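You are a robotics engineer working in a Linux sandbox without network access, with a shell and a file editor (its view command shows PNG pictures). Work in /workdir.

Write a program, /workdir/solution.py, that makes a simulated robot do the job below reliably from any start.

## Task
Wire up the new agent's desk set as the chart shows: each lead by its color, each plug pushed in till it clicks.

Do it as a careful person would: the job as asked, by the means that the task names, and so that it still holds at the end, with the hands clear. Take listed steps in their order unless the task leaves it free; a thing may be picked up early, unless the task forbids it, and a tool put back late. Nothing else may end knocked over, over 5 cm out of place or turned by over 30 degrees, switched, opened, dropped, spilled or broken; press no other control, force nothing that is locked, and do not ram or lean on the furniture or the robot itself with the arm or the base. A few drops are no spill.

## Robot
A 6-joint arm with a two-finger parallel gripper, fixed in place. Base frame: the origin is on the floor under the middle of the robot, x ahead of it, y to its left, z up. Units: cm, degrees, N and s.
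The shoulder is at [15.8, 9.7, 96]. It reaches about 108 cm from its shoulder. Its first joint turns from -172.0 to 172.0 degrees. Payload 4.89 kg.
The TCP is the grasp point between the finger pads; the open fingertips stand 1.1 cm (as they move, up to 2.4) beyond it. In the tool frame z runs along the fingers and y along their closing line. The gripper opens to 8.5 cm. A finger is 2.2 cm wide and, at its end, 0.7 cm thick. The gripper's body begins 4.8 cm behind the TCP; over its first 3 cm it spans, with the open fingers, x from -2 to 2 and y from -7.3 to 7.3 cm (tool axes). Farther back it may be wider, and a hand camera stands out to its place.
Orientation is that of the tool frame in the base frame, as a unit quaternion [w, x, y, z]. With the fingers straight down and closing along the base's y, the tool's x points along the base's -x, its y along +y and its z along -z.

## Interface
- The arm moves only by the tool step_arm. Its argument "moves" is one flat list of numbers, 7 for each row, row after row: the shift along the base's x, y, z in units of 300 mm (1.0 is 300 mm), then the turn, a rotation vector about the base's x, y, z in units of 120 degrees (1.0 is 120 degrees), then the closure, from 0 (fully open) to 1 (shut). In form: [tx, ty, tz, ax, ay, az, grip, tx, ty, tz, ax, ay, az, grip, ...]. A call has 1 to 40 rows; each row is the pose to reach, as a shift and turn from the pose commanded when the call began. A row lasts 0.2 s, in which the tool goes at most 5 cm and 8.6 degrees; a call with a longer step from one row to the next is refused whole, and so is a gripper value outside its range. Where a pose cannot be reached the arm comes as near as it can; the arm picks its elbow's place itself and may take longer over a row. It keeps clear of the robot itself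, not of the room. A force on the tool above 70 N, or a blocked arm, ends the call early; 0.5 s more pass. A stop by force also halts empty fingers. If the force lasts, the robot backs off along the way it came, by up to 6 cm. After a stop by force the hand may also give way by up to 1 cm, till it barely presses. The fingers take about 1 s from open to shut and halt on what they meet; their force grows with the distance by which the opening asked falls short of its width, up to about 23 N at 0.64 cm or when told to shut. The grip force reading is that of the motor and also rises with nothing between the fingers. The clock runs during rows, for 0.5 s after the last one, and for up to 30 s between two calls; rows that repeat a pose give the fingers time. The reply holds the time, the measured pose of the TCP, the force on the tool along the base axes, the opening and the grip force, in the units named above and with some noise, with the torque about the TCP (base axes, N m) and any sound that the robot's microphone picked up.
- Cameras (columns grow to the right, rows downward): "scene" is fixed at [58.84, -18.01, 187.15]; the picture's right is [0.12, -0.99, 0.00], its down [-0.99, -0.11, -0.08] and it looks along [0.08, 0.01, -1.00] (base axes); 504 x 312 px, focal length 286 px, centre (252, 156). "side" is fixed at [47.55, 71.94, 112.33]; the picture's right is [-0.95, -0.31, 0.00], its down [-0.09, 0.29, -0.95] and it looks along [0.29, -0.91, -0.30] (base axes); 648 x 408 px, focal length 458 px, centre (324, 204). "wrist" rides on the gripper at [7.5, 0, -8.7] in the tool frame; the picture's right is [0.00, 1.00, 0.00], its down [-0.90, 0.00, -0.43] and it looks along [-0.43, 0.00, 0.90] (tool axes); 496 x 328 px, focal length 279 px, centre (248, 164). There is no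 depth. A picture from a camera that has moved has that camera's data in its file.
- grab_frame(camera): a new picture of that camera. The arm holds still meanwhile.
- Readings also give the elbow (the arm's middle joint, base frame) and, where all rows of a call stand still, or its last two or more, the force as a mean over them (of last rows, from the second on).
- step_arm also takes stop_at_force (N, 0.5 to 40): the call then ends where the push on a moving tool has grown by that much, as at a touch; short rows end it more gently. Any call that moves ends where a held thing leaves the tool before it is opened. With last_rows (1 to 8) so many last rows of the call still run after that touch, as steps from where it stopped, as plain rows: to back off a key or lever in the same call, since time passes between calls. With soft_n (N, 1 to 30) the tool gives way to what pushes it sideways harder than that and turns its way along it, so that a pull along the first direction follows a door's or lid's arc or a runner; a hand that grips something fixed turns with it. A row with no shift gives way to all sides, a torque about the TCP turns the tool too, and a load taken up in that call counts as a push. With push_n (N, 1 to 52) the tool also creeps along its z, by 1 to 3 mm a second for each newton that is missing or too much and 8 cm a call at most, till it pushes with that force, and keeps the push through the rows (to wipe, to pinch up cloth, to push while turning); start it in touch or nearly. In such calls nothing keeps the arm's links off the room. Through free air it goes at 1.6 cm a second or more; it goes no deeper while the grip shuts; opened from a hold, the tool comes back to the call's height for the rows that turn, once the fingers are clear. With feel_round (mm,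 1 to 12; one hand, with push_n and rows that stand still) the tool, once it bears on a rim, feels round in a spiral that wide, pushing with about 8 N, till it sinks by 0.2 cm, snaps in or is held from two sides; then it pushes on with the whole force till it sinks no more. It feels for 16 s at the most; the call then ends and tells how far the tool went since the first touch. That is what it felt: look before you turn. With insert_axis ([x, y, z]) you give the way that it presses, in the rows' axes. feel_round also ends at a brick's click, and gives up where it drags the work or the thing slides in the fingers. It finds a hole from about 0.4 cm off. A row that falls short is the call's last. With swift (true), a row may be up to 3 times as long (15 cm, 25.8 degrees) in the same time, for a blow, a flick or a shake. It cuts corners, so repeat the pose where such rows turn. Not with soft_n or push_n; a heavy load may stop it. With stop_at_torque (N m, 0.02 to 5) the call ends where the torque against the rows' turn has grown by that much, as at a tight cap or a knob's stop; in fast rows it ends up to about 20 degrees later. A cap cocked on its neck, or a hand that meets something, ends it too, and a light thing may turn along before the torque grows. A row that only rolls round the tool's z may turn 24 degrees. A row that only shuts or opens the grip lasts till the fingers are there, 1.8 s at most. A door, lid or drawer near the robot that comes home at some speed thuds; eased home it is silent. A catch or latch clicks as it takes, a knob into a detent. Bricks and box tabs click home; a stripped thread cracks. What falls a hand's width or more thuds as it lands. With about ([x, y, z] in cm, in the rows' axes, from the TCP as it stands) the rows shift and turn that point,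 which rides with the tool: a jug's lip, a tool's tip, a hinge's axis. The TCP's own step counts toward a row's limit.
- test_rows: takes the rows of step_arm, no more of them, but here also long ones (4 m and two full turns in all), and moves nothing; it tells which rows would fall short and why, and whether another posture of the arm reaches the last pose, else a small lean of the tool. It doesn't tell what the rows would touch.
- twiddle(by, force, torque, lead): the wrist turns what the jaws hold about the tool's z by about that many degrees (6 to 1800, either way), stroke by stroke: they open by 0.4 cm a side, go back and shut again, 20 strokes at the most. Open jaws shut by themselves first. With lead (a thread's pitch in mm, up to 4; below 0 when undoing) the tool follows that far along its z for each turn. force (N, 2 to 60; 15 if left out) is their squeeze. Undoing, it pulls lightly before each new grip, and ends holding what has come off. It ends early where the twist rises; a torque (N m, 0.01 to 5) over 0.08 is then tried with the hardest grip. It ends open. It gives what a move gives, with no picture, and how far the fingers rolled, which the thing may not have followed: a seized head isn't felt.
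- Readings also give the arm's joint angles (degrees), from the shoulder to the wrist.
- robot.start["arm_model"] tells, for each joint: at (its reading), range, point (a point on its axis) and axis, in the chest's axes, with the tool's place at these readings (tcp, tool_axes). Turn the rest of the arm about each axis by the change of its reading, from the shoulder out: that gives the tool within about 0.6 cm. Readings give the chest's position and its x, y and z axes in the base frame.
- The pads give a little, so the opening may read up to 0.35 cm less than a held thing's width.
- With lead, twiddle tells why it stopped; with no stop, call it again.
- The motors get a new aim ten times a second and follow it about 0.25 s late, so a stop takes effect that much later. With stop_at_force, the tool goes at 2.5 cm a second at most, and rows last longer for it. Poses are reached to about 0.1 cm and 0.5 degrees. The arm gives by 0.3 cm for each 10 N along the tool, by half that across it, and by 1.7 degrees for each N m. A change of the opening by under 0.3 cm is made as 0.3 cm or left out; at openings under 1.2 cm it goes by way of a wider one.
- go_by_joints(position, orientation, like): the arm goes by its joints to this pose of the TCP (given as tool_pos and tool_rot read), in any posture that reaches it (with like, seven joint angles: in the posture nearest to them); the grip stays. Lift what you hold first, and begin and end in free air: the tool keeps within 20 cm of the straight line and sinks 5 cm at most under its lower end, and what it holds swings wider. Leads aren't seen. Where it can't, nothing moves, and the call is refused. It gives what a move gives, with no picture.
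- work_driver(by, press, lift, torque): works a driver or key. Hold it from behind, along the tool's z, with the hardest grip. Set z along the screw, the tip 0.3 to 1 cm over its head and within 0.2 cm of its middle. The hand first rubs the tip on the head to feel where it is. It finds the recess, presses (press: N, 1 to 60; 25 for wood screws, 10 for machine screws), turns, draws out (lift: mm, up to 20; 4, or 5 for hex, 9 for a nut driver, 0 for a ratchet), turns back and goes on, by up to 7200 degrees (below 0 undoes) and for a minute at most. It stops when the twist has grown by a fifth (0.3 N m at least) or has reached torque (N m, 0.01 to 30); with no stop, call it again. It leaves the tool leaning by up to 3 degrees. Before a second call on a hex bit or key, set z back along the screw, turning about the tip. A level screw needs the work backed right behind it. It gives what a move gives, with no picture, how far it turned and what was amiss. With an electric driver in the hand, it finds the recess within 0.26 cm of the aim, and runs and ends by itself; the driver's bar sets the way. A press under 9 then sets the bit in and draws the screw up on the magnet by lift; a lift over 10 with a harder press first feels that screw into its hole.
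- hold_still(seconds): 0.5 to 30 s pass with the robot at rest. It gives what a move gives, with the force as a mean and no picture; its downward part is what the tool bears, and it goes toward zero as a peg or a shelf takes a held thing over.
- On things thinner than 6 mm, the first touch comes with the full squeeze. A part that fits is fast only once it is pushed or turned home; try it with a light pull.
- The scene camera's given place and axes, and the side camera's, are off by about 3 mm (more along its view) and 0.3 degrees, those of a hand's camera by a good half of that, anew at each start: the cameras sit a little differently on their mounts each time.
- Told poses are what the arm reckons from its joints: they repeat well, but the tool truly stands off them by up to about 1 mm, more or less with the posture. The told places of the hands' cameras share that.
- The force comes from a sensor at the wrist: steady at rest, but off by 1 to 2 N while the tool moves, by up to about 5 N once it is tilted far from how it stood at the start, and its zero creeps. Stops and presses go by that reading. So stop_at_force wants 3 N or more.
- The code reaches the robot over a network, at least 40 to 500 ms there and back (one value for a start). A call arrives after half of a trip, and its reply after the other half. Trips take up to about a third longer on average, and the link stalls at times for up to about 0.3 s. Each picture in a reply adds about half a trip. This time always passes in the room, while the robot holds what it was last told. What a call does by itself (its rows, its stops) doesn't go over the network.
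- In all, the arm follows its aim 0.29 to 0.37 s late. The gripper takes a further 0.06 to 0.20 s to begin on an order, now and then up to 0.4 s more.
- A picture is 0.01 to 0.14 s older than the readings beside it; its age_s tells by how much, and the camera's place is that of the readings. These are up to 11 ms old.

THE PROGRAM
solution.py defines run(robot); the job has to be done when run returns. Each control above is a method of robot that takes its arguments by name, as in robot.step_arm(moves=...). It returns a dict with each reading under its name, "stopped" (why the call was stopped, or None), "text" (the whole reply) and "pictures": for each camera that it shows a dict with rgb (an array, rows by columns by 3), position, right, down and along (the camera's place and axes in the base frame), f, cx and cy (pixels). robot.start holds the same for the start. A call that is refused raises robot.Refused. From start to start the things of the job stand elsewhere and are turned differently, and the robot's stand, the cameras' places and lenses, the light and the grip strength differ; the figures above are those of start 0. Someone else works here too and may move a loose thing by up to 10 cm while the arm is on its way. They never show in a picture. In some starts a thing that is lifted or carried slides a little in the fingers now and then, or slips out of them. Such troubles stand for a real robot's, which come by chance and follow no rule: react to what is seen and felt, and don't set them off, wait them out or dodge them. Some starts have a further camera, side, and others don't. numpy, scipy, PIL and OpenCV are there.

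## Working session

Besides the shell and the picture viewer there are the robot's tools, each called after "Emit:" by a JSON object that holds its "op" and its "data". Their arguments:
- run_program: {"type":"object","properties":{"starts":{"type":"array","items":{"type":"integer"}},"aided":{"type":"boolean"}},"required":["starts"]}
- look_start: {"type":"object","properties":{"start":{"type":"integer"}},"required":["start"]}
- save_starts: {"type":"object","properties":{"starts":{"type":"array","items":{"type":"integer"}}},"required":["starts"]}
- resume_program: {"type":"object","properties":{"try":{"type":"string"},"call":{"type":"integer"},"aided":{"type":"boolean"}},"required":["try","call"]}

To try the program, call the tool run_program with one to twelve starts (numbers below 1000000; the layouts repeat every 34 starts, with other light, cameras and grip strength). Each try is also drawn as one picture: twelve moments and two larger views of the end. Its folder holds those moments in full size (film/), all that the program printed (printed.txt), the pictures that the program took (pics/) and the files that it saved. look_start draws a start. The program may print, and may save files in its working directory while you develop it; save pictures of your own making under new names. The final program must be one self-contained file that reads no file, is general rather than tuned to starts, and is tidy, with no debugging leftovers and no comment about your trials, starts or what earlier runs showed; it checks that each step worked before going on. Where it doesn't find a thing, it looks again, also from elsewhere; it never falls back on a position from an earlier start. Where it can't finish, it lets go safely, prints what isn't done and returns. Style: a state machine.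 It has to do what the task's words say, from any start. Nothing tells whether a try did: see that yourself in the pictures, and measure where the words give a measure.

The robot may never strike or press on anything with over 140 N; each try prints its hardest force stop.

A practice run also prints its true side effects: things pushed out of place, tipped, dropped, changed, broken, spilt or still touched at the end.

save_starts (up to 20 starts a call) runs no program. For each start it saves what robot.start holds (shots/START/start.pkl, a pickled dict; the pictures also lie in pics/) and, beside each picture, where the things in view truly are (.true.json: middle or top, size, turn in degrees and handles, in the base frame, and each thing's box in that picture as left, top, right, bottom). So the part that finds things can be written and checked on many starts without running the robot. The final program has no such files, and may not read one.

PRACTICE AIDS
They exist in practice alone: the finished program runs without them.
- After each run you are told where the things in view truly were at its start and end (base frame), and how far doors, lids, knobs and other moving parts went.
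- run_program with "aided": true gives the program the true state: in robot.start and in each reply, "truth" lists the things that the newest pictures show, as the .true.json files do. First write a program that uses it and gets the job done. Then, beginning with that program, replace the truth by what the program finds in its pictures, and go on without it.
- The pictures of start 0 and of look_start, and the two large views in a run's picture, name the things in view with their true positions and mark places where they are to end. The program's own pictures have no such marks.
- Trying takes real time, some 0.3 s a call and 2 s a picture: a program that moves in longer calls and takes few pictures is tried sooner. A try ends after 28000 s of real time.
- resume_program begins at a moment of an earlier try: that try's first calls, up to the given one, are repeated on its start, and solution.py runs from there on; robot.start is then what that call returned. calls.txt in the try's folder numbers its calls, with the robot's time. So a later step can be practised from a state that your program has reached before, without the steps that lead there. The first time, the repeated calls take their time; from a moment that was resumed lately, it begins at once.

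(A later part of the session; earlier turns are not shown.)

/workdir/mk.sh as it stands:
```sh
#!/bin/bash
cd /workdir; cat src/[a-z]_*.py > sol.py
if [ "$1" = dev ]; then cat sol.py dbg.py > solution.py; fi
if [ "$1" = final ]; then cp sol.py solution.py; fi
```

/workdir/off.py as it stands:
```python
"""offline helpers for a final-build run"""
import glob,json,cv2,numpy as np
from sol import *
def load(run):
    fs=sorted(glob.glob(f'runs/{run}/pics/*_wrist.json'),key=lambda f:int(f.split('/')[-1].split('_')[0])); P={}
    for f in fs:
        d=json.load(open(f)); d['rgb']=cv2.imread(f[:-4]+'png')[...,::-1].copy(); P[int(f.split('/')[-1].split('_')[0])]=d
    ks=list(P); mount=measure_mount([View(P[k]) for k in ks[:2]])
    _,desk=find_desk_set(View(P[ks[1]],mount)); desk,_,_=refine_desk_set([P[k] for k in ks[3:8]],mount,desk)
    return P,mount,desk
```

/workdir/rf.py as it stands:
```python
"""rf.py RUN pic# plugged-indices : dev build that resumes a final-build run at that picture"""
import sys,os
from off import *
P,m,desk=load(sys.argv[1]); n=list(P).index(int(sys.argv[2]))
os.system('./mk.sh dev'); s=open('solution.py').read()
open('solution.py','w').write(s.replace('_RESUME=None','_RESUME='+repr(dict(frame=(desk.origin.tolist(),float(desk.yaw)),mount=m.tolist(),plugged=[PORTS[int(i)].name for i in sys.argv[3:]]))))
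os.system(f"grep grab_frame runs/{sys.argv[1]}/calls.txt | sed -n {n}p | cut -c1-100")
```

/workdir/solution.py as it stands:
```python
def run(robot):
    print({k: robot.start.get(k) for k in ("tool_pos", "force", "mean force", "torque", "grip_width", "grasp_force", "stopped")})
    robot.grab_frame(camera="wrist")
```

```bash
cd /workdir && cat src/e_job.py | sed -n 1,330p
```

```text
# ---------------------------------------------------------------- the job

Sighting = namedtuple("Sighting", "plug table")

FIRST_LOOKS = [Pose(44.0, -20.0, 110.0, 0.0, 28.0), Pose(36.0, -28.0, 114.0, -8.0, 28.0),
               Pose(44.0, -5.0, 114.0, -10.0, 25.0), Pose(44.0, -35.0, 114.0, 10.0, 25.0),
               Pose(44.0, 10.0, 114.0, 15.0, 25.0)]
CHART_LOOKS = [Pose(-22.0, 0.0, 32.0, 0.0, 52.0), Pose(-16.0, -5.0, 30.0, 0.0, 52.0),
               Pose(-20.0, 12.0, 32.0, -10.0, 50.0), Pose(-20.0, -15.0, 32.0, 10.0, 50.0),
               Pose(-28.0, 0.0, 36.0, 0.0, 48.0)]
PORT_LOOKS = [Pose(-10.0, y, 11.0, 0.0, 27.0) for y in (37.0, 22.0, 4.0, -14.0, -30.0)]
TABLE_LOOKS = [Pose(-19.0, y, 24.0) for y in (30.0, 2.0, -26.0)]
FURTHER_LOOKS = [Pose(-14.0, y, 16.0, yaw, 12.0)
                 for y, yaw in ((42.0, -25.0), (16.0, 25.0), (-12.0, -25.0), (-34.0, -15.0))]
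PARKED = Pose(-24.0, 0.0, 30.0)
PORT_OFFSETS = [(0.0, 0.0), (0.0, -0.2), (0.0, 0.2), (0.18, 0.0), (-0.18, 0.0), (0.0, -0.4), (0.0, 0.4), (0.0, -0.6),
                (0.0, -0.8), (0.0, 0.6)]
LOOK_OPENING, ARM_STIFFNESS, SLIGHT_TILT = 4.0, 38.0, 2.5
MOST_TRIES, MOST_PULLS, MOST_REGRIPS, MOST_REFUSALS = 14, 2, 2, 3


def best_sightings(sightings, wanted):
    """The best sighting of each plug, and no more of a colour than are wanted."""
    rated = {plug._replace(fit=plug.fit - 0.004 * abs(plug.y - table.view.position[1])): table
             for plug, table in sightings}
    plugs = distinct(rated)
    return [Sighting(plug, rated[plug]) for colour, count in wanted.items()
            for plug in [plug for plug in plugs if plug.colour == colour][:count]]


class Wiring:
    """The job as a state machine: each state is a method that returns the next one, or None at the end."""

    def __init__(self, robot):
        self.arm = Arm(robot)
        self.colours = {}  # the chart's colour for each port
        self.pitches = {}  # for each port, the least pitch of the hand at which the arm reaches it well
        self.plugged = {}  # for each port whose plug is in, how many sounds had been heard by then
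        self.checked = set()
        self.tries, self.pulls = dict.fromkeys(HUES, 0), dict.fromkeys(HUES, 0)
        self.regrips = dict.fromkeys(PORTS, 0)
        self.loose, self.failed_grips, self.lead, self.hook = [], [], [], []
        self.plug = self.port = self.table = self.grip = self.seat = None
        self.offsets, self.slide, self.free_force, self.sounds_before = [], 0.0, 0.0, 0
        self.caught, self.empty_surveys, self.refusals, self.sounds_followed = False, 0, 0, 0

    def run(self):
        state = self.locate_set
        while state:
            try:
                state = state()
            except self.arm.robot.Refused as refusal:
                print(f"The robot refused a call: {refusal}")
                self.refusals += 1
                state = self.start_over if self.refusals <= MOST_REFUSALS + 1 else self.report

    # ------------------------------------------------------------ helpers

    def ports_of(self, colour):
        return [port for port in PORTS if self.colours[port] == colour]

    def open_ports(self, colour):
        return [port for port in self.ports_of(colour) if port not in self.plugged]

    def hanging_loops(self):
        return [loop_between(self.ports_of(colour)) for colour in HUES if not self.open_ports(colour)]

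    def others(self, plug):
        return [other for other, _ in self.loose
                if other.colour != plug.colour or np.linalg.norm(other.place - plug.place) > 2.0]

    def grips(self, plug, table, port):
        """The ways to take a plug, the best first; those like a failed one, or too flat for the port, come later."""
        def cost(grip):
            alike = [old for old in self.failed_grips if old.on_cord == grip.on_cord
                     and np.linalg.norm(old.pose.position - grip.pose.position) < 1.5]
            return grip.cost + 4.0 * len(alike) + 3.5 * (not grip.on_cord and self.too_flat(grip, plug, port))

        grips = [grip._replace(cost=cost(grip)) for ways in (body_grips, cord_grips)
                 for grip in ways(plug, table, self.others(plug), self.plugged)]
        return sorted(grips, key=lambda grip: grip.cost)

    def too_flat(self, grip, plug, port):
        """Whether the hand would lean too little at the port, once the plug is held level."""
        return grip.pose.pitch - plug.tilt < self.pitches[port] - 2.0

    def is_caught(self, ends):
        """Whether a loose lead meets a plugged-in cord that is too far from its own ports to stay hooked on."""
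        plugs = [plug for plug, _ in ends]
        middle = {colour: np.mean([port.y for port in self.ports_of(colour)]) for colour in HUES}
        far = [other for other in HUES
               if not self.open_ports(other) and abs(middle[other] - middle[plugs[0].colour]) > 23.0]
        return any(table.cords_meet(plugs, other) for _, table in ends for other in far)

    def least_pitch(self, port):
        reached = (pitch for pitch in PITCHES if self.arm.reaches(pose_at_port(port, pitch).moved(ahead=2.0)))
        return next(reached, PITCHES[-1])

    def can_seat(self, grip):
        """Whether the arm could push the chosen plug home with this grip."""
        return self.arm.reaches(seating_pose(grip.pose, self.plug, self.port).moved(ahead=0.8))

    def near_look(self, plug):
        """A pose from which the camera sees a plug and its cord from near, from behind if there is room."""
        for share in (1.0, 0.5, 0.0):
            for pitch in PITCHES:
                pose = hand_over(Frame(plug.frame.origin, share * plug.yaw), CARRYING - 0.5, pitch, 0.5)
                if hand_is_clear(pose, LOOK_OPENING, self.plugged) and self.arm.reaches(pose):
                    return pose
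        return self.within_reach(pose._replace(x=min(pose.x, -6.0)))

    def travel(self, goal, opening):
        """Go to a pose with the empty hand, by way of a height that clears the leads."""
        here = self.arm.pose
        path = [here._replace(x=min(here.x, -8.0), z=max(here.z, 10.0))] if here.z < 9.9 or here.x > -7.9 else []
        if abs(goal.yaw) > 30.0 or goal.z < 9.9:
            path.append(goal._replace(x=min(goal.x, -8.0), z=max(goal.z, 10.0)))
        return self.arm.move(*path, goal, opening=opening)

    def within_reach(self, pose):
        """A pose for looking, drawn back from the devices till the arm reaches it."""
        for back in (0.0, 3.0, 6.0, 10.0):
            nearer = pose._replace(x=pose.x - back, y=pose.y - back * np.sign(pose.y), pitch=pose.pitch + back)
            if self.arm.reaches(nearer):
                break
        return nearer

    def lower(self, pose):
        """Bring the fingers down to a pose, the last part slowly and ready to stop at a touch."""
        if self.arm.move(pose.moved(up=1.3), hold=0, stop_at_force=5.0):
            self.arm.move(pose, step=0.2, stop_at_force=4.0)

    def lower_to_table(self, pose):
        """Bring the fingertips down till they skim the table; tells whether they got there."""
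        self.lower(pose.moved(up=-0.5))
        if self.arm.pose.z - pose.z > 0.1:
            return False
        return self.arm.move(self.arm.pose.moved(up=0.12), hold=0)

    def holding(self):
        return self.grip.widths[0] < self.arm.width < self.grip.widths[1]

    def let_go(self):
        self.arm.set_opening(float(np.clip(self.arm.width + 0.8, self.grip.opening, FULL_OPENING)))
        self.arm.move(self.arm.pose.moved(up=CARRYING), hold=0)

    def carry_to(self, goal):
        """Back what is held out from under any cord, lift it and take it to a pose, turning it clear of the devices."""
        here = self.arm.pose
        height = self.grip.pose.z + CARRYING
        backed = here.moved(ahead=-float(np.clip(self.plug.x - REARMOST, 0.0, 2.0)), up=0.7)
        path = [backed] if here.z < height - 4.0 and hand_is_clear(backed, 2.0, self.plugged) else [here]
        here, back = path[0], -7.0 - 4.0 * min(abs(here.yaw) / 60.0, 1.0)
        path += [here._replace(x=min(here.x, max(here.x - 1.0, back)), z=max(here.z, height - 2.0)),
                 here._replace(x=min(here.x, back), z=height), goal._replace(x=min(goal.x, -7.0), z=height)]
        self.checked.clear()
        return self.arm.move(*path, goal, stop_at_force=7.0) and self.holding()

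    def clicked(self):
        """Whether the plug in hand has clicked, and not come free again since."""
        words = [sound.word for sound in self.arm.sounds[self.sounds_before:] if sound.word in ("snap", "click", "pop")]
        return bool(words) and words[-1] != "pop"

    def in_hole(self):
        """Whether the held plug's tip is in a hole, which then resists a small step aside."""
        here = self.arm.pose
        followed = self.arm.move(here.moved(left=0.55), step=0.08, stop_at_force=4.0)
        self.arm.move(here, hold=0)
        return not followed

    def push(self):
        """The force with which the hand pushes the plug now."""
        if self.arm.reading["stopped"]:
            self.arm.rest()
        return self.free_force - self.arm.force[0]

    def popped_near(self, port, since=0):
        """Whether a plug was heard to come free near a port after its own plug went in."""
        sounds = self.arm.sounds[max(self.plugged[port], since):]
        return any(word == "pop" and abs(y - port.y) < 30.0 for word, y in sounds)

    def look_at_port(self, port):
        """How far the plug in a port stands ahead and to the left of its seat, and how well it fits there."""
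        pose = pose_at_port(port, self.pitches[port])
        self.arm.move(pose.moved(ahead=-0.5, up=2.2 + pose.pitch / 10.0), opening=LOOK_OPENING)
        view = self.arm.view()
        white = TableView(view, self.arm.width, self.plugged).white
        return rear_offset(view, self.colours[port], white, port.kind, seated_middle(port))

    # ------------------------------------------------------------ states: finding the way about

    def locate_set(self):
        pictures = [self.arm.robot.start["pictures"]["wrist"]]
        for pose in FIRST_LOOKS:
            self.arm.move(pose, opening=FULL_OPENING)
            pictures.append(self.arm.picture())
            self.arm.mount = measure_mount([View(picture) for picture in pictures])
            score, desk = find_desk_set(View(pictures[-1], self.arm.mount))
            if score > 0.5:
                self.arm.frame = desk
                return self.read_chart
        print("The desk set was not found.")
        return self.report

    def read_chart(self):
        for pose in CHART_LOOKS:
            self.arm.move(pose)
            wiring = read_chart(self.arm.view())
            if wiring:
                self.colours = dict(zip(PORTS, wiring))
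                return self.sight_ports
        print("The chart could not be read.")
        return self.park

    def sight_ports(self):
        pictures = []
        for back in (0.0, 4.0):
            for pose in PORT_LOOKS:
                self.arm.move(self.within_reach(pose.moved(ahead=-back, up=back / 2)))
                pictures.append(self.arm.picture())
            desk, ports, error = refine_desk_set(pictures, self.arm.mount, self.arm.frame)
            if len(ports) >= 9 and error < 1.0:
                self.arm.frame = desk
                self.pitches = {port: self.least_pitch(port) for port in PORTS}
                return self.survey
        print("The ports could not be made out.")
        return self.park

    def survey(self):
        wanted = {colour: len(self.open_ports(colour)) for colour in HUES}
        if not any(wanted.values()):
            return self.check_ports
        if any(self.popped_near(port, self.sounds_followed) for port in self.plugged):
            return self.follow_pop
        likely = {min(TABLE_LOOKS, key=lambda pose: abs(pose.y - plug.y)) for plug, _ in self.loose} or TABLE_LOOKS
        looks = sorted(TABLE_LOOKS, key=lambda pose: (pose not in likely, abs(pose.y - self.arm.pose.y)))
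        sightings = []
        for number, pose in enumerate(looks + FURTHER_LOOKS, 1):
            self.travel(self.within_reach(pose), FULL_OPENING)
            table = TableView(self.arm.view(), self.arm.width, self.plugged)
            sightings += [Sighting(plug, table) for colour in HUES for port in self.open_ports(colour)[:1]
                          for plug in table.plugs(colour, port.kind)]
            self.loose = best_sightings(sightings, wanted)
            if number >= len(likely) and sum(plug.fit > 0.55 for plug, _ in self.loose) == sum(wanted.values()):
                break
        return self.choose

    def follow_pop(self):
        """A plug was heard to come free: see which ports have lost theirs."""
        ports = [port for port in PORTS if port in self.plugged and self.popped_near(port, self.sounds_followed)]
        self.sounds_followed = len(self.arm.sounds)
        self.travel(Pose(-8.0, ports[0].y, 10.0, 0.0, self.pitches[ports[0]]), LOOK_OPENING)
        for port in ports:
            if self.look_at_port(port)[0] > 0.6:  # deeper than a plug can go: nothing is there
                print(f"The plug has come out of the {port.name} port; looking for it.")
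                del self.plugged[port]
        return self.survey

    def choose(self):
        """Finish the lead that is begun, else begin one that lies on top and whose cord will hang over few others."""
        leads = {colour: [seen for seen in self.loose if seen.plug.colour == colour] for colour in HUES}
        plugs = {colour: [plug for plug, _ in ends] for colour, ends in leads.items()}
        covered = {colour: any(crossings(*end, CORD_LENGTH / 2) for end in ends) for colour, ends in leads.items()}
        near = [colour for colour, pair in plugs.items()
                if len(pair) == 2 and np.mean([plug.x for plug in pair]) > BEHIND_LOOPS]
        hooks = {colour: hook_path(leads[colour]) if self.pulls[colour] < MOST_PULLS else [] for colour in near}
        hanging, options = self.hanging_loops(), []
        for colour, ends in leads.items():
            if not ends or self.tries[colour] >= MOST_TRIES:
                continue
            begun = len(self.open_ports(colour)) == 1
            (plug, table), port = next_move(ends, self.open_ports(colour))
            caught = not begun and self.is_caught(ends)
            if caught:
                port = max(self.ports_of(colour), key=lambda port: abs(port.y - plug.y))
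            grips = self.grips(plug, table, port)
            in_way = [other for other in near if other != colour and not (begun and covered[other])
                      and lies_in_loop(plugs[other], loop_between(self.ports_of(colour)))]
            if hooks.get(colour) and (covered[colour] or not grips or grips[0].on_cord
                                      or any(lies_in_loop(plugs[colour], loop) for loop in hanging)):
                in_way.insert(0, colour)
            to_pull = [other for other in in_way if hooks[other]]
            if not grips and not to_pull:
                continue
            cost = (grips[0].cost if grips else 0.0) + 0.02 * abs(plug.y - self.arm.pose.y)
            cost += 0.5 * self.tries[colour] + 25.0 * max(self.tries[colour] - 3, 0)  # a stubborn lead gives way
            cost += -60.0 if begun else 20.0 * (len(ends) < 2) + covered[colour] * (5.0 if colour in to_pull else 25.0)
            cost += sum(trouble_of_pull(plugs[other], self.ports_of(other)) + 6.0 * (not hooks[other])
                        for other in in_way)
            options.append((cost, plug, port, caught, to_pull))
        if not options:
            self.empty_surveys += 1
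            return self.survey if self.empty_surveys < 3 else self.check_ports
        _, self.plug, self.port, self.caught, to_pull = min(options, key=lambda option: option[0])
        if to_pull:
            self.lead, self.hook = leads[to_pull[0]], hooks[to_pull[0]]
            return self.make_room
        return self.inspect

    def make_room(self):
        """Draw a loose lead away from the devices, with the shut fingers as a hook in its loop."""
        self.pulls[self.lead[0].plug.colour] += 1
        path = [hand_over(frame, SKIMMING, 2.0) for frame in self.hook]
        while path and not self.arm.reaches(path[-1]):
            path.pop()
        if not path or not way_down_is_clear(path[0], 0.0, self.plugged):
            return self.choose
        self.travel(path[0].moved(up=CARRYING), 0.0)
        if self.lower_to_table(path[0]):
            self.arm.move(*(pose._replace(z=self.arm.pose.z) for pose in path[1:]), stop_at_force=7.0)
        self.arm.move(self.arm.pose.moved(ahead=0.6, up=0.8), self.arm.pose.moved(ahead=0.6, up=CARRYING), hold=0)
        return self.survey

    # ------------------------------------------------------------ states: one plug

    def inspect(self):
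        """Look at the chosen plug from near."""
        self.tries[self.plug.colour] += 1
        for _ in range(3):
            expected = self.plug
            self.travel(self.near_look(expected), LOOK_OPENING)
            self.table = TableView(self.arm.view(), self.arm.width, self.plugged)
            found = self.table.plugs(expected.colour, expected.kind)
            near = [plug for plug in found if np.linalg.norm(plug.place - expected.place) < 3.0]
            if not near:
                return self.survey
            self.plug = max(near, key=lambda plug: plug.fit - 0.1 * np.linalg.norm(plug.place - expected.place))
            shift, twist = np.linalg.norm(self.plug.place - expected.place), abs(wrap(self.plug.yaw - expected.yaw))
```

```bash
cd /workdir && cat src/e_job.py | sed -n 330,600p; cat dbg.py
```

```text
            shift, twist = np.linalg.norm(self.plug.place - expected.place), abs(wrap(self.plug.yaw - expected.yaw))
            if shift < 1.2 and twist < 25.0:
                break
        return self.measure_tilt

    def measure_tilt(self):
        """Look at the plug from aside, as its cord may hold it tilted; the other side has to bear that out."""
        arm, behind, found = self.arm, self.arm.pose, []
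        for pose in (behind.moved(left=9.0, up=1.0), behind.moved(left=-9.0, up=1.0)):
            if hand_is_clear(pose, LOOK_OPENING, self.plugged) and arm.reaches(pose):
                arm.move(behind.moved(up=1.0), pose)
                table = TableView(arm.view(), arm.width, self.plugged)
                if (seen := table.fit(self.plug)).fit > 0.6:
                    found.append(triangulate(Sighting(self.plug, self.table), Sighting(seen, table)))
                    if abs(found[-1].tilt) < SLIGHT_TILT:
                        break
        arm.move(behind, hold=0)
        plug = min(found, key=lambda plug: abs(plug.tilt), default=self.plug)
        if SLIGHT_TILT < abs(plug.tilt) < 30.0 and -0.15 < plug.lift < 1.2:
            self.plug = plug._replace(tilt=min(plug.tilt, PITCHES[-1] - self.pitches[self.port]))
        return self.plan_grip

    def plan_grip(self):
        """Pick the best grip that the arm reaches, on the table and at the port."""
        for grip in self.grips(self.plug, self.table, self.port):
            to_lay_down = grip.on_cord or self.too_flat(grip, self.plug, self.port)
            if self.arm.reaches(grip.pose) and (to_lay_down or self.can_seat(grip)):
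                self.grip = grip
                return self.grasp
        return self.survey

    def grasp(self):
        grip, arm = self.grip, self.arm
        arm.move(grip.pose.moved(up=4.0), opening=grip.opening)
        if grip.on_cord:
            down = self.lower_to_table(grip.pose)
        else:
            self.lower(grip.pose)
            down = arm.pose.z - fingertip_drop(grip.pose.pitch) < HIGH_GRIP + 0.15
        if down:
            height = arm.pose.z
            if not grip.on_cord:
                arm.set_opening(self.plug.kind.width - 0.2)  # lightly at first: a bad grip jams under a hard squeeze
            if grip.on_cord or self.holding():
                arm.set_opening(0.0)
            if self.holding() and arm.pose.z < height + 0.15:
                self.grip = grip._replace(pose=arm.pose)
                if grip.on_cord:
                    return self.draw_out
                x, y, _ = arm.pose.moved(ahead=(self.plug.place - arm.pose[:2]) @ heading(arm.pose.yaw)[:2]).position
                lift = max(self.plug.lift, 0.2) if arm.width > self.plug.kind.width + 0.25 else self.plug.lift
                self.plug = self.plug._replace(x=x, y=y, yaw=arm.pose.yaw, lift=lift)
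                if self.too_flat(grip, self.plug, self.port):
                    return self.lay_down
                return self.unthread if self.caught else self.carry
        print(f"The grip on the {self.plug.colour} lead did not hold; trying anew.")
        self.failed_grips.append(grip)
        self.let_go()
        return self.survey

    def draw_out(self):
        """Draw a plug back by its cord, from under or beside whatever is in the way."""
        here = self.arm.pose
        inward = heading(here.yaw)[0]
        room = (self.plug.x - REARMOST if inward > 0.0 else -here.x - 10.0) / max(abs(inward), 0.1)
        way = max(crossings(self.plug, self.table, NEAR_PLUG), default=0.0) + 5.0
        came_free = self.arm.move(here.moved(ahead=-np.clip(room, 0.0, way), up=0.8), stop_at_force=5.0)
        if not self.holding():
            return self.recover
        return self.lay_down if came_free else self.put_back

    def unthread(self):
        """Lift the lead till it hangs free of the other cords, and lay it out straight on the way to its port."""
        arm, side = self.arm, np.sign(self.port.y - self.plug.y)
        end = Pose(REARMOST - 1.0, self.port.y, self.grip.pose.z + CARRYING, 90.0 * side, self.grip.pose.pitch)
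        tops = [end.moved(ahead=-CORD_LENGTH - 4.0, up=up) for up in (46.0, 42.0, 38.0, 34.0)]
        top = next((pose for pose in tops if arm.reaches(pose)), tops[-1])
        self.carry_to(arm.pose._replace(x=min(arm.pose.x, -12.0), z=end.z + 4.0))
        if self.holding() and arm.move(top, stop_at_force=5.0):
            arm.move(tops[-1], end, stop_at_force=5.0)
        return self.carry if self.holding() else self.recover

    def carry(self):
        """Take the plug before its port and see that it still sits in the fingers as it was taken."""
        self.seat = seating_pose(self.grip.pose, self.plug, self.port)
        lower = max(self.seat.pitch - PITCHES[1], 0.0) / 25.0  # a steep hand's camera sees the port over the plug
        arrived = self.carry_to(self.seat.moved(ahead=-self.plug.kind.tip - 0.8, up=-lower))
        if not self.holding():
            return self.recover
        if not arrived and np.linalg.norm(self.arm.pose.position - self.grip.pose.position) < CARRYING + 3.0:
            return self.put_back
        view, here = self.arm.view(), self.arm.pose
        self.table = TableView(view, self.arm.width, self.plugged)
        middle = here.position + here.axes @ self.seat.axes.T @ (seated_middle(self.port) - self.seat.position)
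        self.slide, left, _ = rear_offset(view, self.plug.colour, self.table.white, self.port.kind, middle, here.yaw)
        if not arrived or abs(self.slide) > 0.7:
            return self.lay_down
        self.seat = self.seat.moved(left=port_aside(view, self.port) - float(np.clip(left, -0.1, 0.1)))
        self.offsets, self.regrips[self.port] = list(PORT_OFFSETS), 0
        return self.find_hole

    def find_hole(self):
        """Enter the port gently; where the tip meets the rim, draw back and try a little aside."""
        arm = self.arm
        touch, unhindered = self.seat.moved(ahead=SEATED_GAP - self.port.kind.tip), arm.force[0]
        while self.offsets:
            start = touch.moved(-0.5 - max(self.slide, 0.0), *self.offsets.pop(0))
            for _ in range(3):
                if np.any(np.abs(arm.pose.position - start.position) > (0.15, 0.05, 0.06)):
                    arm.move(start, stop_at_force=8.0)
            if unhindered - arm.force[0] > 9.0:  # blocked short of the port: the plug doesn't sit as it was taken
                arm.move(arm.pose.moved(ahead=-1.0), step=0.3, hold=0)
                break
            self.free_force, self.sounds_before = arm.force[0], len(arm.sounds)
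            went_in = arm.move(arm.pose._replace(x=touch.x + 0.7), step=0.13, hold=2, stop_at_force=13.0)
            if not self.holding():
                return self.recover
            if went_in or self.clicked() or arm.pose.x - touch.x > 0.2:
                return self.press_home
            arm.move(arm.pose._replace(x=start.x), hold=0)
        return self.lay_down

    def press_home(self):
        """Push harder by steps till the plug clicks."""
        arm, was_home = self.arm, self.port in self.plugged
        for force in (17.0, 22.0) + (28.0, 33.0)[:0 if was_home else self.regrips[self.port]]:
            if self.clicked():
                break
            more = float(np.clip(force - self.push(), 2.0, force))
            way = max(self.seat.x - arm.pose.x, 0.0) + more / ARM_STIFFNESS
            arm.move(arm.pose.moved(ahead=way), step=0.13, hold=2, stop_at_force=more + 2.0)
        if self.clicked() and self.push() < 8.0:  # in giving way, the hand may have drawn the plug back a little
            arm.move(arm.pose.moved(ahead=(24.0 - self.push()) / ARM_STIFFNESS), step=0.13, hold=2)
        excess = self.push() - 4.0
        if excess > 1.0:
            arm.move(arm.pose.moved(ahead=-excess / ARM_STIFFNESS), hold=0)
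        if self.clicked() or was_home:
            return self.release
        self.slide = arm.pose.x - self.seat.x
        went_deep = self.slide > 0.55 - self.port.kind.tip
        if went_deep and self.regrips[self.port] < MOST_REGRIPS and self.in_hole():
            return self.regrip
        arm.move(arm.pose._replace(x=self.seat.x - self.port.kind.tip - 0.5), step=0.15, stop_at_force=25.0)
        if not self.holding():
            return self.recover
        return self.lay_down if went_deep or self.regrips[self.port] else self.find_hole

    def regrip(self):
        """Take a plug anew where it stands in its port, squarely and by the whole of its sides."""
        print(f"The plug in the {self.port.name} port is not surely home; pressing it again.")
        arm, opening = self.arm, self.port.kind.width + 2.0
        self.regrips[self.port] += 1
        self.seat = pose_at_port(self.port, self.pitches[self.port])
        pose = self.seat.moved(ahead=float(np.clip(self.slide, -0.9, 0.0)))
        arm.set_opening(opening)
        arm.move(pose, step=0.5, stop_at_force=5.0)
        self.free_force = arm.force[0]
        arm.set_opening(0.0)
        self.plug = plug_in(self.port, self.colours[self.port])
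        self.grip = Grip(hand_over(self.plug.frame, LOW_GRIP, pose.pitch, -0.15), opening, False, 0.0,
                         body_widths(self.port.kind))
        if self.holding():
            return self.press_home
        self.plugged.pop(self.port, None)
        return self.recover

    def release(self):
        self.plugged[self.port] = len(self.arm.sounds)
        self.arm.set_opening(self.port.kind.width + 1.1)
        self.arm.move(self.arm.pose.moved(ahead=-0.4, up=2.0), self.arm.pose.moved(ahead=-3.0, up=5.0), hold=0)
        self.loose = [seen for seen in self.loose if seen.plug in self.others(self.plug)]
        self.tries = dict.fromkeys(HUES, 0)
        return self.survey

    def lay_down(self):
        """Lay the held plug on a clear spot, pointing at the devices, to take it anew."""
        behind = np.linalg.norm(self.grip.pose[:2] - self.plug.place)
        anchors = [port for port in self.ports_of(self.plug.colour) if port in self.plugged]
        spot = clear_spot(self.arm.pose, self.plug.colour, self.table, self.port, self.others(self.plug), self.plugged,
                          self.hanging_loops(), lambda spot: sum(lack_of_cord(spot, behind, port) for port in anchors))
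        pose = carried_along(self.grip.pose, self.plug.frame, spot)
        if self.carry_to(pose.moved(up=3.0)):
            self.lower(pose.moved(up=0.05))
        elif self.holding():
            self.lower(self.arm.pose._replace(z=pose.z + 0.05))
        self.let_go()
        return self.survey

    def put_back(self):
        """Another cord holds the lead: give way, lay it where it was taken, and take it another way."""
        print(f"The {self.plug.colour} lead is caught; putting it back.")
        taken = self.grip.pose.moved(up=0.15)
        self.arm.move(taken._replace(z=max(self.arm.pose.z, taken.z)), taken, step=0.5, stop_at_force=8.0)
        self.failed_grips.append(self.grip)
        self.let_go()
        return self.survey

    def recover(self):
        """The plug isn't in the fingers: open them and look for it."""
        print(f"The {self.plug.colour} lead is not in the fingers; looking for it.")
        self.let_go()
        return self.survey

    def start_over(self):
        """A call was refused: let go of what is held and look round anew, unless that has happened too often."""
        if self.grip:
            self.let_go()
        if self.refusals > MOST_REFUSALS or not self.pitches:
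            return self.park if self.colours else self.report
        return self.survey

    # ------------------------------------------------------------ states: the end

    def check_ports(self):
        """Look at each plug from near, and press home again any that a cord may have tugged."""
        arm = self.arm
        while unchecked := [port for port in self.plugged if port not in self.checked]:
            self.port = port = min(unchecked, key=lambda port: abs(port.y - arm.pose.y))
            self.slide, left, fit = self.look_at_port(port)
            askew = abs(left) > 0.1 + 0.05 * self.regrips[port]
            doubtful = self.popped_near(port) or askew or self.slide < -0.15 or fit < 0.8
            if doubtful and self.regrips[port] <= MOST_REGRIPS:
                self.sounds_before = len(arm.sounds)
                return self.regrip
            self.checked.add(port)
        return self.park

    def park(self):
        self.travel(PARKED, FULL_OPENING)
        return self.report

    def report(self):
        for port in PORTS:
            if port not in self.plugged:
                print(f"Not done: the {port.name} port has no plug in it.")
        if len(self.plugged) == len(PORTS):
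            print("All twelve plugs have clicked home.")
        return None


def run(robot):
    Wiring(robot).run()


# ================= development hooks
import pickle as _pk, time as _tm, traceback as _tb
_LOG=[]; _N=[0]; _RESUME=None
def _f(p): return '('+' '.join('%.2f'%v for v in p)+')'
def _p(p): return '%s(%.1f %.1f %.0f f%.2f)'%(p.colour[:3],p.x,p.y,p.yaw,p.fit)
_call=Arm.call
def _c(self,rows,**o):
    r=_call(self,rows,**o)
    if self.reading['stopped'] or self.reading.get('heard') or _N[0] in('unthread','find_hole','press_home','regrip'):
        print('      call',_f(self.pose[:3]),'F',_f(self.force),'w',self.width,o.get('stop_at_force'),(self.reading['stopped'] or '')[:70],self.reading.get('heard') or '')
    return r
Arm.call=_c
_so=Arm.set_opening
def _s(self,o):
    z=self.pose.z-fingertip_drop(self.pose.pitch); _so(self,o)
    if o==0 or _N[0]=='grasp': print('      fingers %.1f at z %.2f -> z %.2f w %.2f F %s'%(o,z,self.pose.z-fingertip_drop(self.pose.pitch),self.width,_f(self.force)))
Arm.set_opening=_s
_pic=Arm.picture
def _pi(self):
    p=_pic(self); _LOG.append(dict(tag=_N[0],pic=p,mount=self.mount,frame=(self.frame.origin,self.frame.yaw),width=self.width,pose=tuple(self.pose),t=self.reading['time_s'],plugged=[q.name for q in _J[0].plugged],plug=_J[0].plug and tuple(_J[0].plug[2:6])+(_J[0].plug.colour,))); return p
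Arm.picture=_pi
_ao=rear_offset
def rear_offset(view,colour,white,kind,middle,yaw=0.):
    r=_ao(view,colour,white,kind,middle,yaw); print('      rear y=%.1f %.2f %.2f fit %.2f'%(middle[1],*r)); return r
_tr=triangulate
def triangulate(*s):
    r=_tr(*s); print('      TILT %.1f lift %.2f (%.2f %.2f)'%(r.tilt,r.lift,r.x,r.y),[_p(p) for p,_ in s],_TRUTH[0]); return r
_TRUTH=[None]
_nt=Arm.note
def _n(self,reply):
    if 'truth' in reply and _J[0].plug and reply.get('pictures'):
        t=[(np.round(self.frame.from_base(t['centre']),2).tolist(),t['tilt']-90) for t in reply['truth'] if t['name'].endswith('plug')]
        _TRUTH[0]=min(t,key=lambda t:np.hypot(*(t[0][:2]-_J[0].plug.place)),default=None)
    return _nt(self,reply)
Arm.note=_n
_J=[None]
def _run(self):
    _J[0]=self; state=self.locate_set; seq=[]
    if _RESUME:
        self.arm.frame=Frame(*_RESUME['frame']); self.arm.mount=np.array(_RESUME['mount']); self.plugged={p:0 for p in PORTS if p.name in _RESUME['plugged']}
        self.colours=dict(zip(PORTS,'red red green green blue yellow blue yellow purple orange purple orange'.split())); self.pitches={p:self.least_pitch(p) for p in PORTS}; state=self.survey
    try:
        while state:
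            n=state.__name__; _N[0]=n; t=_tm.process_time(); state=state(); a=self.arm
            x=''
            if n=='sight_ports': x=_f(a.frame.origin)+' %.2f mount '%a.frame.yaw+_f(a.mount)+str([int(p) for p in self.pitches.values()][-4:])
            if n=='survey': x=' '.join(_p(p) for p,_ in self.loose)
            if n=='choose' and self.plug: x='%s -> %s then %s'%(_p(self.plug),self.port.name,state.__name__)
            if n=='make_room': x=' '.join(_p(p) for p,_ in self.lead)+' end '+_f(a.pose[:2])+' '+state.__name__
            if n=='measure_tilt' or n=='inspect' and state.__name__!='survey': continue
            if n=='plan_grip': n='inspect'
            if n=='inspect' and state.__name__!='grasp': x=_p(self.plug)+' NOT TAKEN'
            elif n=='inspect': x='%s -> %s grip %s cord=%s open %.1f cost %.1f'%(_p(self.plug),self.port.name,_f(self.grip.pose[:5]),self.grip.on_cord,self.grip.opening,self.grip.cost)
            if n=='grasp': x='tipz %.2f w %.2f %s'%(self.grip.pose.z-fingertip_drop(self.grip.pose.pitch),a.width,'FAILED' if state.__name__=='survey' else '')
            if n=='carry': x='seat '+_f(self.seat[:5])+' w %.2f'%a.width
            print('%.0f #%d %s [%.1fs] %s'%(a.reading['time_s'],len(_LOG),n,_tm.process_time()-t,x),flush=True); seq.append(n)
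    except Exception: print(_tb.format_exc())
    finally:
        _pk.dump(_LOG,open('log.pkl','wb'))
        print(' '*2400+'\nSUMMARY t=%.0f plugged %d'%(self.arm.reading['time_s'],len(self.plugged)),{k:seq.count(k) for k in('make_room','inspect','grasp','draw_out','unthread','carry','find_hole','regrip','lay_down','put_back','recover') if k in seq},[s.word for s in self.arm.sounds if s.word!='snap'])
Wiring.run=_run
```

```bash
cd /workdir && python rf.py 042_start214134 192 8 9 11; ls runs | tail -12; grep -n "pop" runs/042_start214134/calls.txt | head -3 | cut -c1-200
```

```text
161 249.4 s grab_frame
042_start619601
042_start625515
042_start661791
042_start735610
042_start889160
042_start989112
043_start323973
044_start323973
045_start323973
046_start323973
047_start323973
048_start323973
```

Emit:
{"op": "resume_program", "data": {"try": "042_start214134", "call": 160}}

```text
start 214134: the program ran to its end; ended at 1650 s after 867 calls; force stops 0; side effects: none; picture: runs/049_start214134/film.png
truly, at the start (base frame, cm): red lead middle [62.1, 2.9, 74.3]; red plug middle [73.7, 3.1, 74.5], turned -104.0 degrees; red plug middle [72.3, -2.7, 74.5], turned -104.0 degrees; green lead middle [63.2, 22.9, 74.3]; green plug middle [74.4, 20.0, 74.5], turned -119.0 degrees; green plug middle [71.5, 14.8, 74.5], turned -119.0 degrees; blue lead middle [54.9, -29.0, 74.3]; blue plug middle [65.1, -23.6, 74.7], turned -77.0 degrees; blue plug middle [66.5, -29.4, 74.6], turned -77.0 degrees; yellow lead middle [65.6, -23.9, 74.3]; yellow plug middle [72.9, -14.9, 74.6], turned -54.0 degrees; yellow plug middle [76.4, -19.7, 74.6], turned -54.0 degrees; purple lead middle [55.4, -58.6, 74.3]; purple plug middle [63.3, -50.5, 74.5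], turned -60.0 degrees; purple plug middle [66.3, -55.7, 74.5], turned -60.0 degrees; orange lead middle [60.4, -36.9, 74.3]
truly, at the end (base frame, cm): red lead middle [69.3, 12.9, 75.8]; red plug middle [80.3, 16.5, 77.3], turned -90.0 degrees; red plug middle [80.3, 8.7, 77.3], turned -90.0 degrees; green lead middle [69.3, -0.6, 75.7]; green plug middle [80.3, 3.3, 77.3], turned -90.0 degrees; green plug middle [80.3, -4.5, 77.3], turned -90.0 degrees; blue lead middle [69.7, -17.9, 75.8]; blue plug middle [80.3, -10.5, 77.3], turned -90.0 degrees; blue plug middle [80.3, -25.5, 77.3], turned -90.0 degrees; yellow lead middle [70.0, -25.4, 75.7]; yellow plug middle [80.3, -16.5, 77.3], turned -90.0 degrees; yellow plug middle [80.3, -34.0, 77.3], turned -90.0 degrees; purple lead middle [69.8, -47.1, 75.6]; purple plug middle [80.1, -40.0, 77.3], turned -90.0 degrees; purple plug middle [80.1, -53.8, 77.3], turned -90.0 degrees; orange lead middle [69.8, -54.0, 75.6]
                                                                                                                                                                                                                                                                                                                                                                                                                                                                                                                                                                                                                                                                                                                                                                                                                                                                                                                                                                                                                                                                                                                                                                                                                                                                                                                                                                                                                                                             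                                                                                                                                                                                                                                                                                                                                                                                                                                                                                                                                                                                                                                                                                                                                                                                                                                                                                                                                                                                               
SUMMARY t=1650 plugged 12 {'make_room': 1, 'inspect': 24, 'grasp': 24, 'draw_out': 9, 'carry': 13, 'find_hole': 13, 'lay_down': 13} []
```

```bash
cd /workdir && grep -v "^      " runs/049_start214134/printed.txt | grep -v "^ *$" | cut -c1-170 | head -120; grep -c pop runs/049_start214134/printed.txt
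```

```text
259 #3 survey [1.4s] red(-8.1 28.6 -14 f0.88) red(-9.5 22.8 -13 f0.88) yel(-10.6 9.7 27 f0.87) yel(-5.5 5.5 29 f0.87) gre(-10.3 40.4 -29 f0.81) gre(-7.3 45.7 -26 f0.76) b
259 #3 choose [0.5s] pur(-18.2 -33.0 -79 f0.86) -> light USB then inspect
270 #5 inspect [0.0s] pur(-18.2 -33.1 -78 f0.92) -> light USB grip (-19.68 -26.11 2.60 -78.47 6.00) cord=True open 1.6 cost 5.2
278 #5 grasp [0.0s] tipz 0.05 w 0.33 
282 #5 draw_out [0.0s] 
298 #5 lay_down [0.5s] 
307 #8 survey [1.7s] red(-8.1 28.7 -13 f0.89) red(-9.6 22.8 -14 f0.86) yel(-10.6 9.7 27 f0.87) yel(-5.5 5.6 30 f0.87) gre(-10.3 40.4 -29 f0.80) gre(-7.4 45.7 -27 f0.71) b
307 #8 choose [0.6s] pur(-17.1 -31.5 -60 f0.87) -> light USB then inspect
320 #11 inspect [0.1s] pur(-17.4 -31.2 -54 f0.81) -> light USB grip (-17.91 -30.52 2.76 -54.36 18.00) cord=False open 2.9 cost 0.0
The grip on the purple lead did not hold; trying anew.
331 #11 grasp [0.0s] tipz 0.12 w 2.88 FAILED
341 #14 survey [1.6s] red(-8.1 28.6 -13 f0.88) red(-9.6 22.8 -14 f0.86) yel(-5.5 5.5 29 f0.87) yel(-10.6 9.7 27 f0.87) gre(-10.3 40.4 -29 f0.81) gre(-7.4 45.6 -28 f0.76) 
341 #14 choose [0.6s] pur(-17.1 -31.5 -59 f0.86) -> light USB then inspect
354 #17 inspect [0.1s] pur(-17.5 -31.2 -55 f0.82) -> light USB grip (-17.94 -30.52 2.76 -54.95 18.00) cord=False open 2.9 cost 4.0
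The grip on the purple lead did not hold; trying anew.
365 #17 grasp [0.0s] tipz 0.12 w 2.97 FAILED
375 #20 survey [1.7s] red(-8.1 28.7 -13 f0.88) red(-9.5 22.8 -14 f0.87) yel(-10.6 9.7 27 f0.88) yel(-5.5 5.5 29 f0.87) gre(-10.3 40.4 -30 f0.81) gre(-7.4 45.7 -29 f0.77) 
375 #20 choose [0.6s] pur(-17.0 -31.6 -59 f0.87) -> light USB then inspect
388 #23 inspect [0.1s] pur(-17.4 -31.3 -55 f0.82) -> light USB grip (-19.97 -26.26 2.60 -64.97 6.00) cord=True open 1.6 cost 4.7
398 #23 grasp [0.0s] tipz 0.06 w 0.29 
401 #23 draw_out [0.0s] 
417 #23 lay_down [0.5s] 
426 #26 survey [1.8s] red(-8.1 28.7 -13 f0.89) red(-9.5 22.8 -13 f0.87) yel(-10.6 9.7 27 f0.88) yel(-5.5 5.6 29 f0.87) gre(-10.3 40.4 -30 f0.81) gre(-7.3 45.6 -30 f0.78) 
426 #26 choose [0.6s] pur(-11.7 -29.0 -31 f0.81) -> light USB then inspect
439 #29 inspect [0.1s] pur(-12.1 -28.9 -28 f0.81) -> light USB grip (-12.84 -28.53 2.76 -27.86 18.00) cord=False open 2.9 cost 0.0
449 #29 grasp [0.0s] tipz 0.16 w 1.67 
458 #30 carry [0.2s] seat (-2.91 -28.31 4.64 0.00 37.91) w 1.72
509 #30 find_hole [0.1s] 
522 #30 lay_down [0.5s] 
531 #33 survey [1.8s] red(-8.1 28.7 -14 f0.89) red(-9.5 22.8 -13 f0.87) yel(-10.6 9.7 27 f0.87) yel(-5.5 5.6 29 f0.86) gre(-10.3 40.4 -29 f0.81) gre(-7.3 45.7 -27 f0.76) 
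531 #33 choose [0.6s] pur(-7.4 -29.3 -7 f0.77) -> light USB then inspect
544 #36 inspect [0.1s] pur(-8.0 -29.2 -7 f0.80) -> light USB grip (-8.86 -29.11 2.76 -7.42 18.00) cord=False open 2.9 cost 0.0
554 #36 grasp [0.0s] tipz 0.13 w 1.72 
562 #37 carry [0.2s] seat (-2.83 -28.31 4.36 0.00 39.68) w 1.72
617 #37 find_hole [0.1s] 
630 #37 lay_down [0.5s] 
640 #40 survey [1.7s] red(-8.2 28.6 -14 f0.88) red(-9.6 22.8 -13 f0.87) yel(-10.6 9.7 27 f0.87) yel(-5.5 5.5 29 f0.87) gre(-10.3 40.4 -30 f0.81) gre(-7.4 45.6 -29 f0.78) 
640 #40 choose [0.6s] gre(-10.3 40.4 -30 f0.81) -> phone AMP then make_room
659 #40 make_room [0.0s] red(-8.2 28.6 -14 f0.88) red(-9.6 22.8 -13 f0.87) end (-38.07 29.70) survey
668 #43 survey [1.5s] red(-20.8 30.2 -6 f0.91) red(-22.2 24.6 -6 f0.88) yel(-10.6 9.7 27 f0.87) yel(-5.5 5.5 29 f0.86) gre(-10.3 40.4 -29 f0.81) gre(-7.4 45.7 -28 f0.74) 
668 #43 choose [0.4s] gre(-10.3 40.4 -29 f0.81) -> phone AMP then inspect
679 #45 inspect [0.0s] gre(-10.3 40.4 -29 f0.92) -> phone AMP grip (-11.07 40.79 2.76 -29.16 18.00) cord=False open 2.3 cost 0.0
689 #45 grasp [0.0s] tipz 0.12 w 1.08 
703 #46 carry [0.4s] seat (-2.38 21.03 5.56 0.00 18.31) w 1.08
708 #46 find_hole [0.0s] 
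712 #46 press_home [0.0s] 
716 #46 release [0.0s] 
726 #49 survey [3.5s] red(-20.9 30.2 -6 f0.92) red(-22.2 24.6 -7 f0.87) yel(-10.6 9.7 26 f0.87) yel(-5.5 5.6 29 f0.87) gre(-7.4 43.6 53 f0.82) blu(-22.2 0.8 9 f0.87) blu(
726 #49 choose [0.9s] pur(-8.3 -30.1 -13 f0.78) -> light USB then inspect
739 #52 inspect [0.1s] pur(-8.8 -30.0 -13 f0.80) -> light USB grip (-9.59 -29.81 2.76 -13.39 18.00) cord=False open 2.9 cost 0.0
749 #52 grasp [0.0s] tipz 0.08 w 1.67 
757 #53 carry [0.4s] seat (-2.85 -28.33 4.46 0.00 39.97) w 1.67
811 #53 find_hole [0.2s] 
824 #53 lay_down [0.9s] 
835 #56 survey [3.3s] red(-20.9 30.2 -6 f0.92) red(-22.2 24.6 -7 f0.88) yel(-10.7 9.7 27 f0.87) yel(-5.5 5.6 28 f0.86) gre(-7.4 43.6 54 f0.80) blu(-22.2 0.9 10 f0.86) blu
835 #56 choose [0.8s] gre(-7.4 43.6 54 f0.80) -> headset amp PHONE then inspect
845 #58 inspect [0.1s] gre(-7.4 43.6 55 f0.94) -> headset amp PHONE grip (-7.86 42.95 2.76 54.53 18.00) cord=False open 2.3 cost 0.0
855 #58 grasp [0.0s] tipz 0.11 w 1.08 
866 #59 carry [0.4s] seat (-2.33 28.81 5.55 0.00 18.07) w 1.12
871 #59 find_hole [0.0s] 
875 #59 press_home [0.0s] 
878 #59 release [0.0s] 
888 #62 survey [2.6s] red(-20.8 30.2 -6 f0.93) red(-22.2 24.6 -6 f0.88) yel(-10.6 9.7 27 f0.88) yel(-5.5 5.5 29 f0.86) blu(-22.2 0.8 9 f0.87) blu(-21.1 -5.2 7 f0.83) pur(
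888 #62 choose [0.7s] pur(-8.3 -30.1 -13 f0.79) -> light USB then inspect
900 #65 inspect [0.1s] pur(-8.9 -30.0 -13 f0.81) -> light USB grip (-9.69 -29.79 2.76 -13.45 18.00) cord=False open 2.9 cost 0.0
910 #65 grasp [0.0s] tipz 0.08 w 1.67 
918 #66 carry [0.4s] seat (-2.84 -28.28 4.37 0.00 39.81) w 1.67
971 #66 find_hole [0.2s] 
985 #66 lay_down [1.2s] 
996 #69 survey [3.6s] red(-20.9 30.2 -6 f0.92) red(-22.2 24.6 -7 f0.88) yel(-10.6 9.7 26 f0.88) yel(-5.5 5.5 29 f0.87) blu(-22.1 0.8 8 f0.87) blu(-21.1 -5.2 7 f0.83) pur(
996 #69 choose [0.9s] pur(-8.4 -30.1 -14 f0.77) -> light USB then inspect
1011 #72 inspect [0.1s] pur(-8.8 -30.1 -14 f0.80) -> light USB grip (-9.67 -29.86 2.76 -13.74 18.00) cord=False open 2.9 cost 0.0
1022 #72 grasp [0.0s] tipz 0.05 w 1.67 
1030 #73 carry [0.4s] seat (-2.88 -28.33 4.36 0.00 40.23) w 1.67
1049 #73 find_hole [0.1s] 
1054 #73 press_home [0.0s] 
1058 #73 release [0.0s] 
1065 #75 survey [1.8s] red(-20.8 30.2 -6 f0.92) red(-22.2 24.6 -7 f0.88) yel(-10.6 9.7 26 f0.87) yel(-5.5 5.5 29 f0.86) blu(-22.2 0.8 9 f0.87) blu(-21.1 -5.2 7 f0.83)
1065 #75 choose [0.6s] red(-20.8 30.2 -6 f0.92) -> recorder AUDIO then inspect
1073 #77 inspect [0.1s] red(-20.9 30.2 -6 f0.93) -> recorder AUDIO grip (-21.74 30.31 2.76 -6.24 18.00) cord=False open 2.3 cost 0.0
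1083 #77 grasp [0.0s] tipz 0.10 w 1.12 
1097 #78 carry [0.3s] seat (-2.30 42.02 5.54 0.00 17.78) w 1.12
1102 #78 find_hole [0.0s] 
1106 #78 press_home [0.0s] 
1109 #78 release [0.0s] 
1115 #80 survey [1.6s] red(-20.6 24.3 -86 f0.88) yel(-10.6 9.7 27 f0.87) yel(-5.5 5.5 29 f0.87) blu(-22.2 0.8 9 f0.86) blu(-21.1 -5.2 6 f0.83)
1115 #80 choose [0.5s] red(-20.6 24.3 -86 f0.88) -> headset amp REC then inspect
1126 #82 inspect [0.1s] red(-20.7 24.3 -86 f0.92) -> headset amp REC grip (-20.98 28.40 2.60 -85.86 6.00) cord=True open 1.6 cost 5.0
1135 #82 grasp [0.0s] tipz 0.04 w 0.33 
1138 #82 draw_out [0.0s] 
1154 #82 lay_down [1.1s] 
1159 #84 survey [1.7s] red(-13.8 29.4 -51 f0.78) yel(-5.5 5.5 29 f0.87) yel(-10.6 9.7 27 f0.87) blu(-22.2 0.8 9 f0.87) blu(-21.1 -5.2 7 f0.83)
1159 #84 choose [0.5s] red(-13.8 29.4 -51 f0.78) -> headset amp REC then inspect
1169 #86 inspect [0.1s] red(-13.8 29.2 -52 f0.89) -> headset amp REC grip (-16.31 32.46 2.60 -51.93 6.00) cord=True open 1.6 cost 4.4
1178 #86 grasp [0.0s] tipz 0.08 w 0.33 
1181 #86 draw_out [0.0s] 
1196 #86 lay_down [0.9s] 
1202 #88 survey [1.5s] red(-13.3 31.0 -48 f0.88) yel(-10.6 9.7 27 f0.87) yel(-5.5 5.6 29 f0.87) blu(-22.2 0.8 10 f0.87) blu(-21.1 -5.2 7 f0.83)
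1202 #88 choose [0.5s] red(-13.3 31.0 -48 f0.88) -> headset amp REC then inspect
1212 #90 inspect [0.1s] red(-13.3 30.9 -49 f0.92) -> headset amp REC grip (-13.90 31.55 2.76 -48.89 18.00) cord=False open 2.3 cost 0.0
1222 #90 grasp [0.0s] tipz 0.13 w 1.08 
1230 #91 carry [0.3s] seat (-2.35 34.21 5.57 0.00 17.87) w 1.12
1235 #91 find_hole [0.0s] 
1240 #91 press_home [0.0s] 
1243 #91 release [0.0s] 
1246 #92 survey [0.6s] yel(-10.6 9.7 27 f0.88) yel(-5.5 5.5 29 f0.86) blu(-22.2 0.8 9 f0.86) blu(-21.1 -5.2 7 f0.84)
1246 #92 choose [0.4s] blu(-22.2 0.8 9 f0.86) -> phone NET then inspect
1255 #94 inspect [0.1s] blu(-22.1 0.9 10 f0.89) -> phone NET grip (-26.25 0.27 2.60 4.58 6.00) cord=True open 1.6 cost 4.4
1264 #94 grasp [0.0s] tipz 0.06 w 0.29 
1265 #94 draw_out [0.0s] 
1282 #94 lay_down [0.7s] 
1284 #95 survey [0.6s] yel(-10.6 9.8 26 f0.87) yel(-5.6 5.5 27 f0.87) blu(-21.1 -4.7 -16 f0.86) blu(-21.0 8.6 3 f0.82)
1284 #95 choose [0.4s] yel(-5.6 5.5 27 f0.87) -> computer LAN then inspect
1292 #97 inspect [0.1s] yel(-5.6 5.5 28 f0.92) -> computer LAN grip (-6.99 4.81 2.76 27.62 18.00) cord=False open 2.2 cost 0.7
1302 #97 grasp [0.0s] tipz 0.12 w 1.47 
1312 #98 carry [0.4s] seat (-3.06 -8.51 5.46 0.00 18.19) w 1.47
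1320 #98 find_hole [0.0s] 
1324 #98 press_home [0.0s] 
1328 #98 release [0.0s] 
1330 #99 survey [0.7s] yel(-9.3 10.2 48 f0.85) blu(-21.0 8.6 2 f0.82) blu(-21.1 -4.7 -16 f0.75)
0
```

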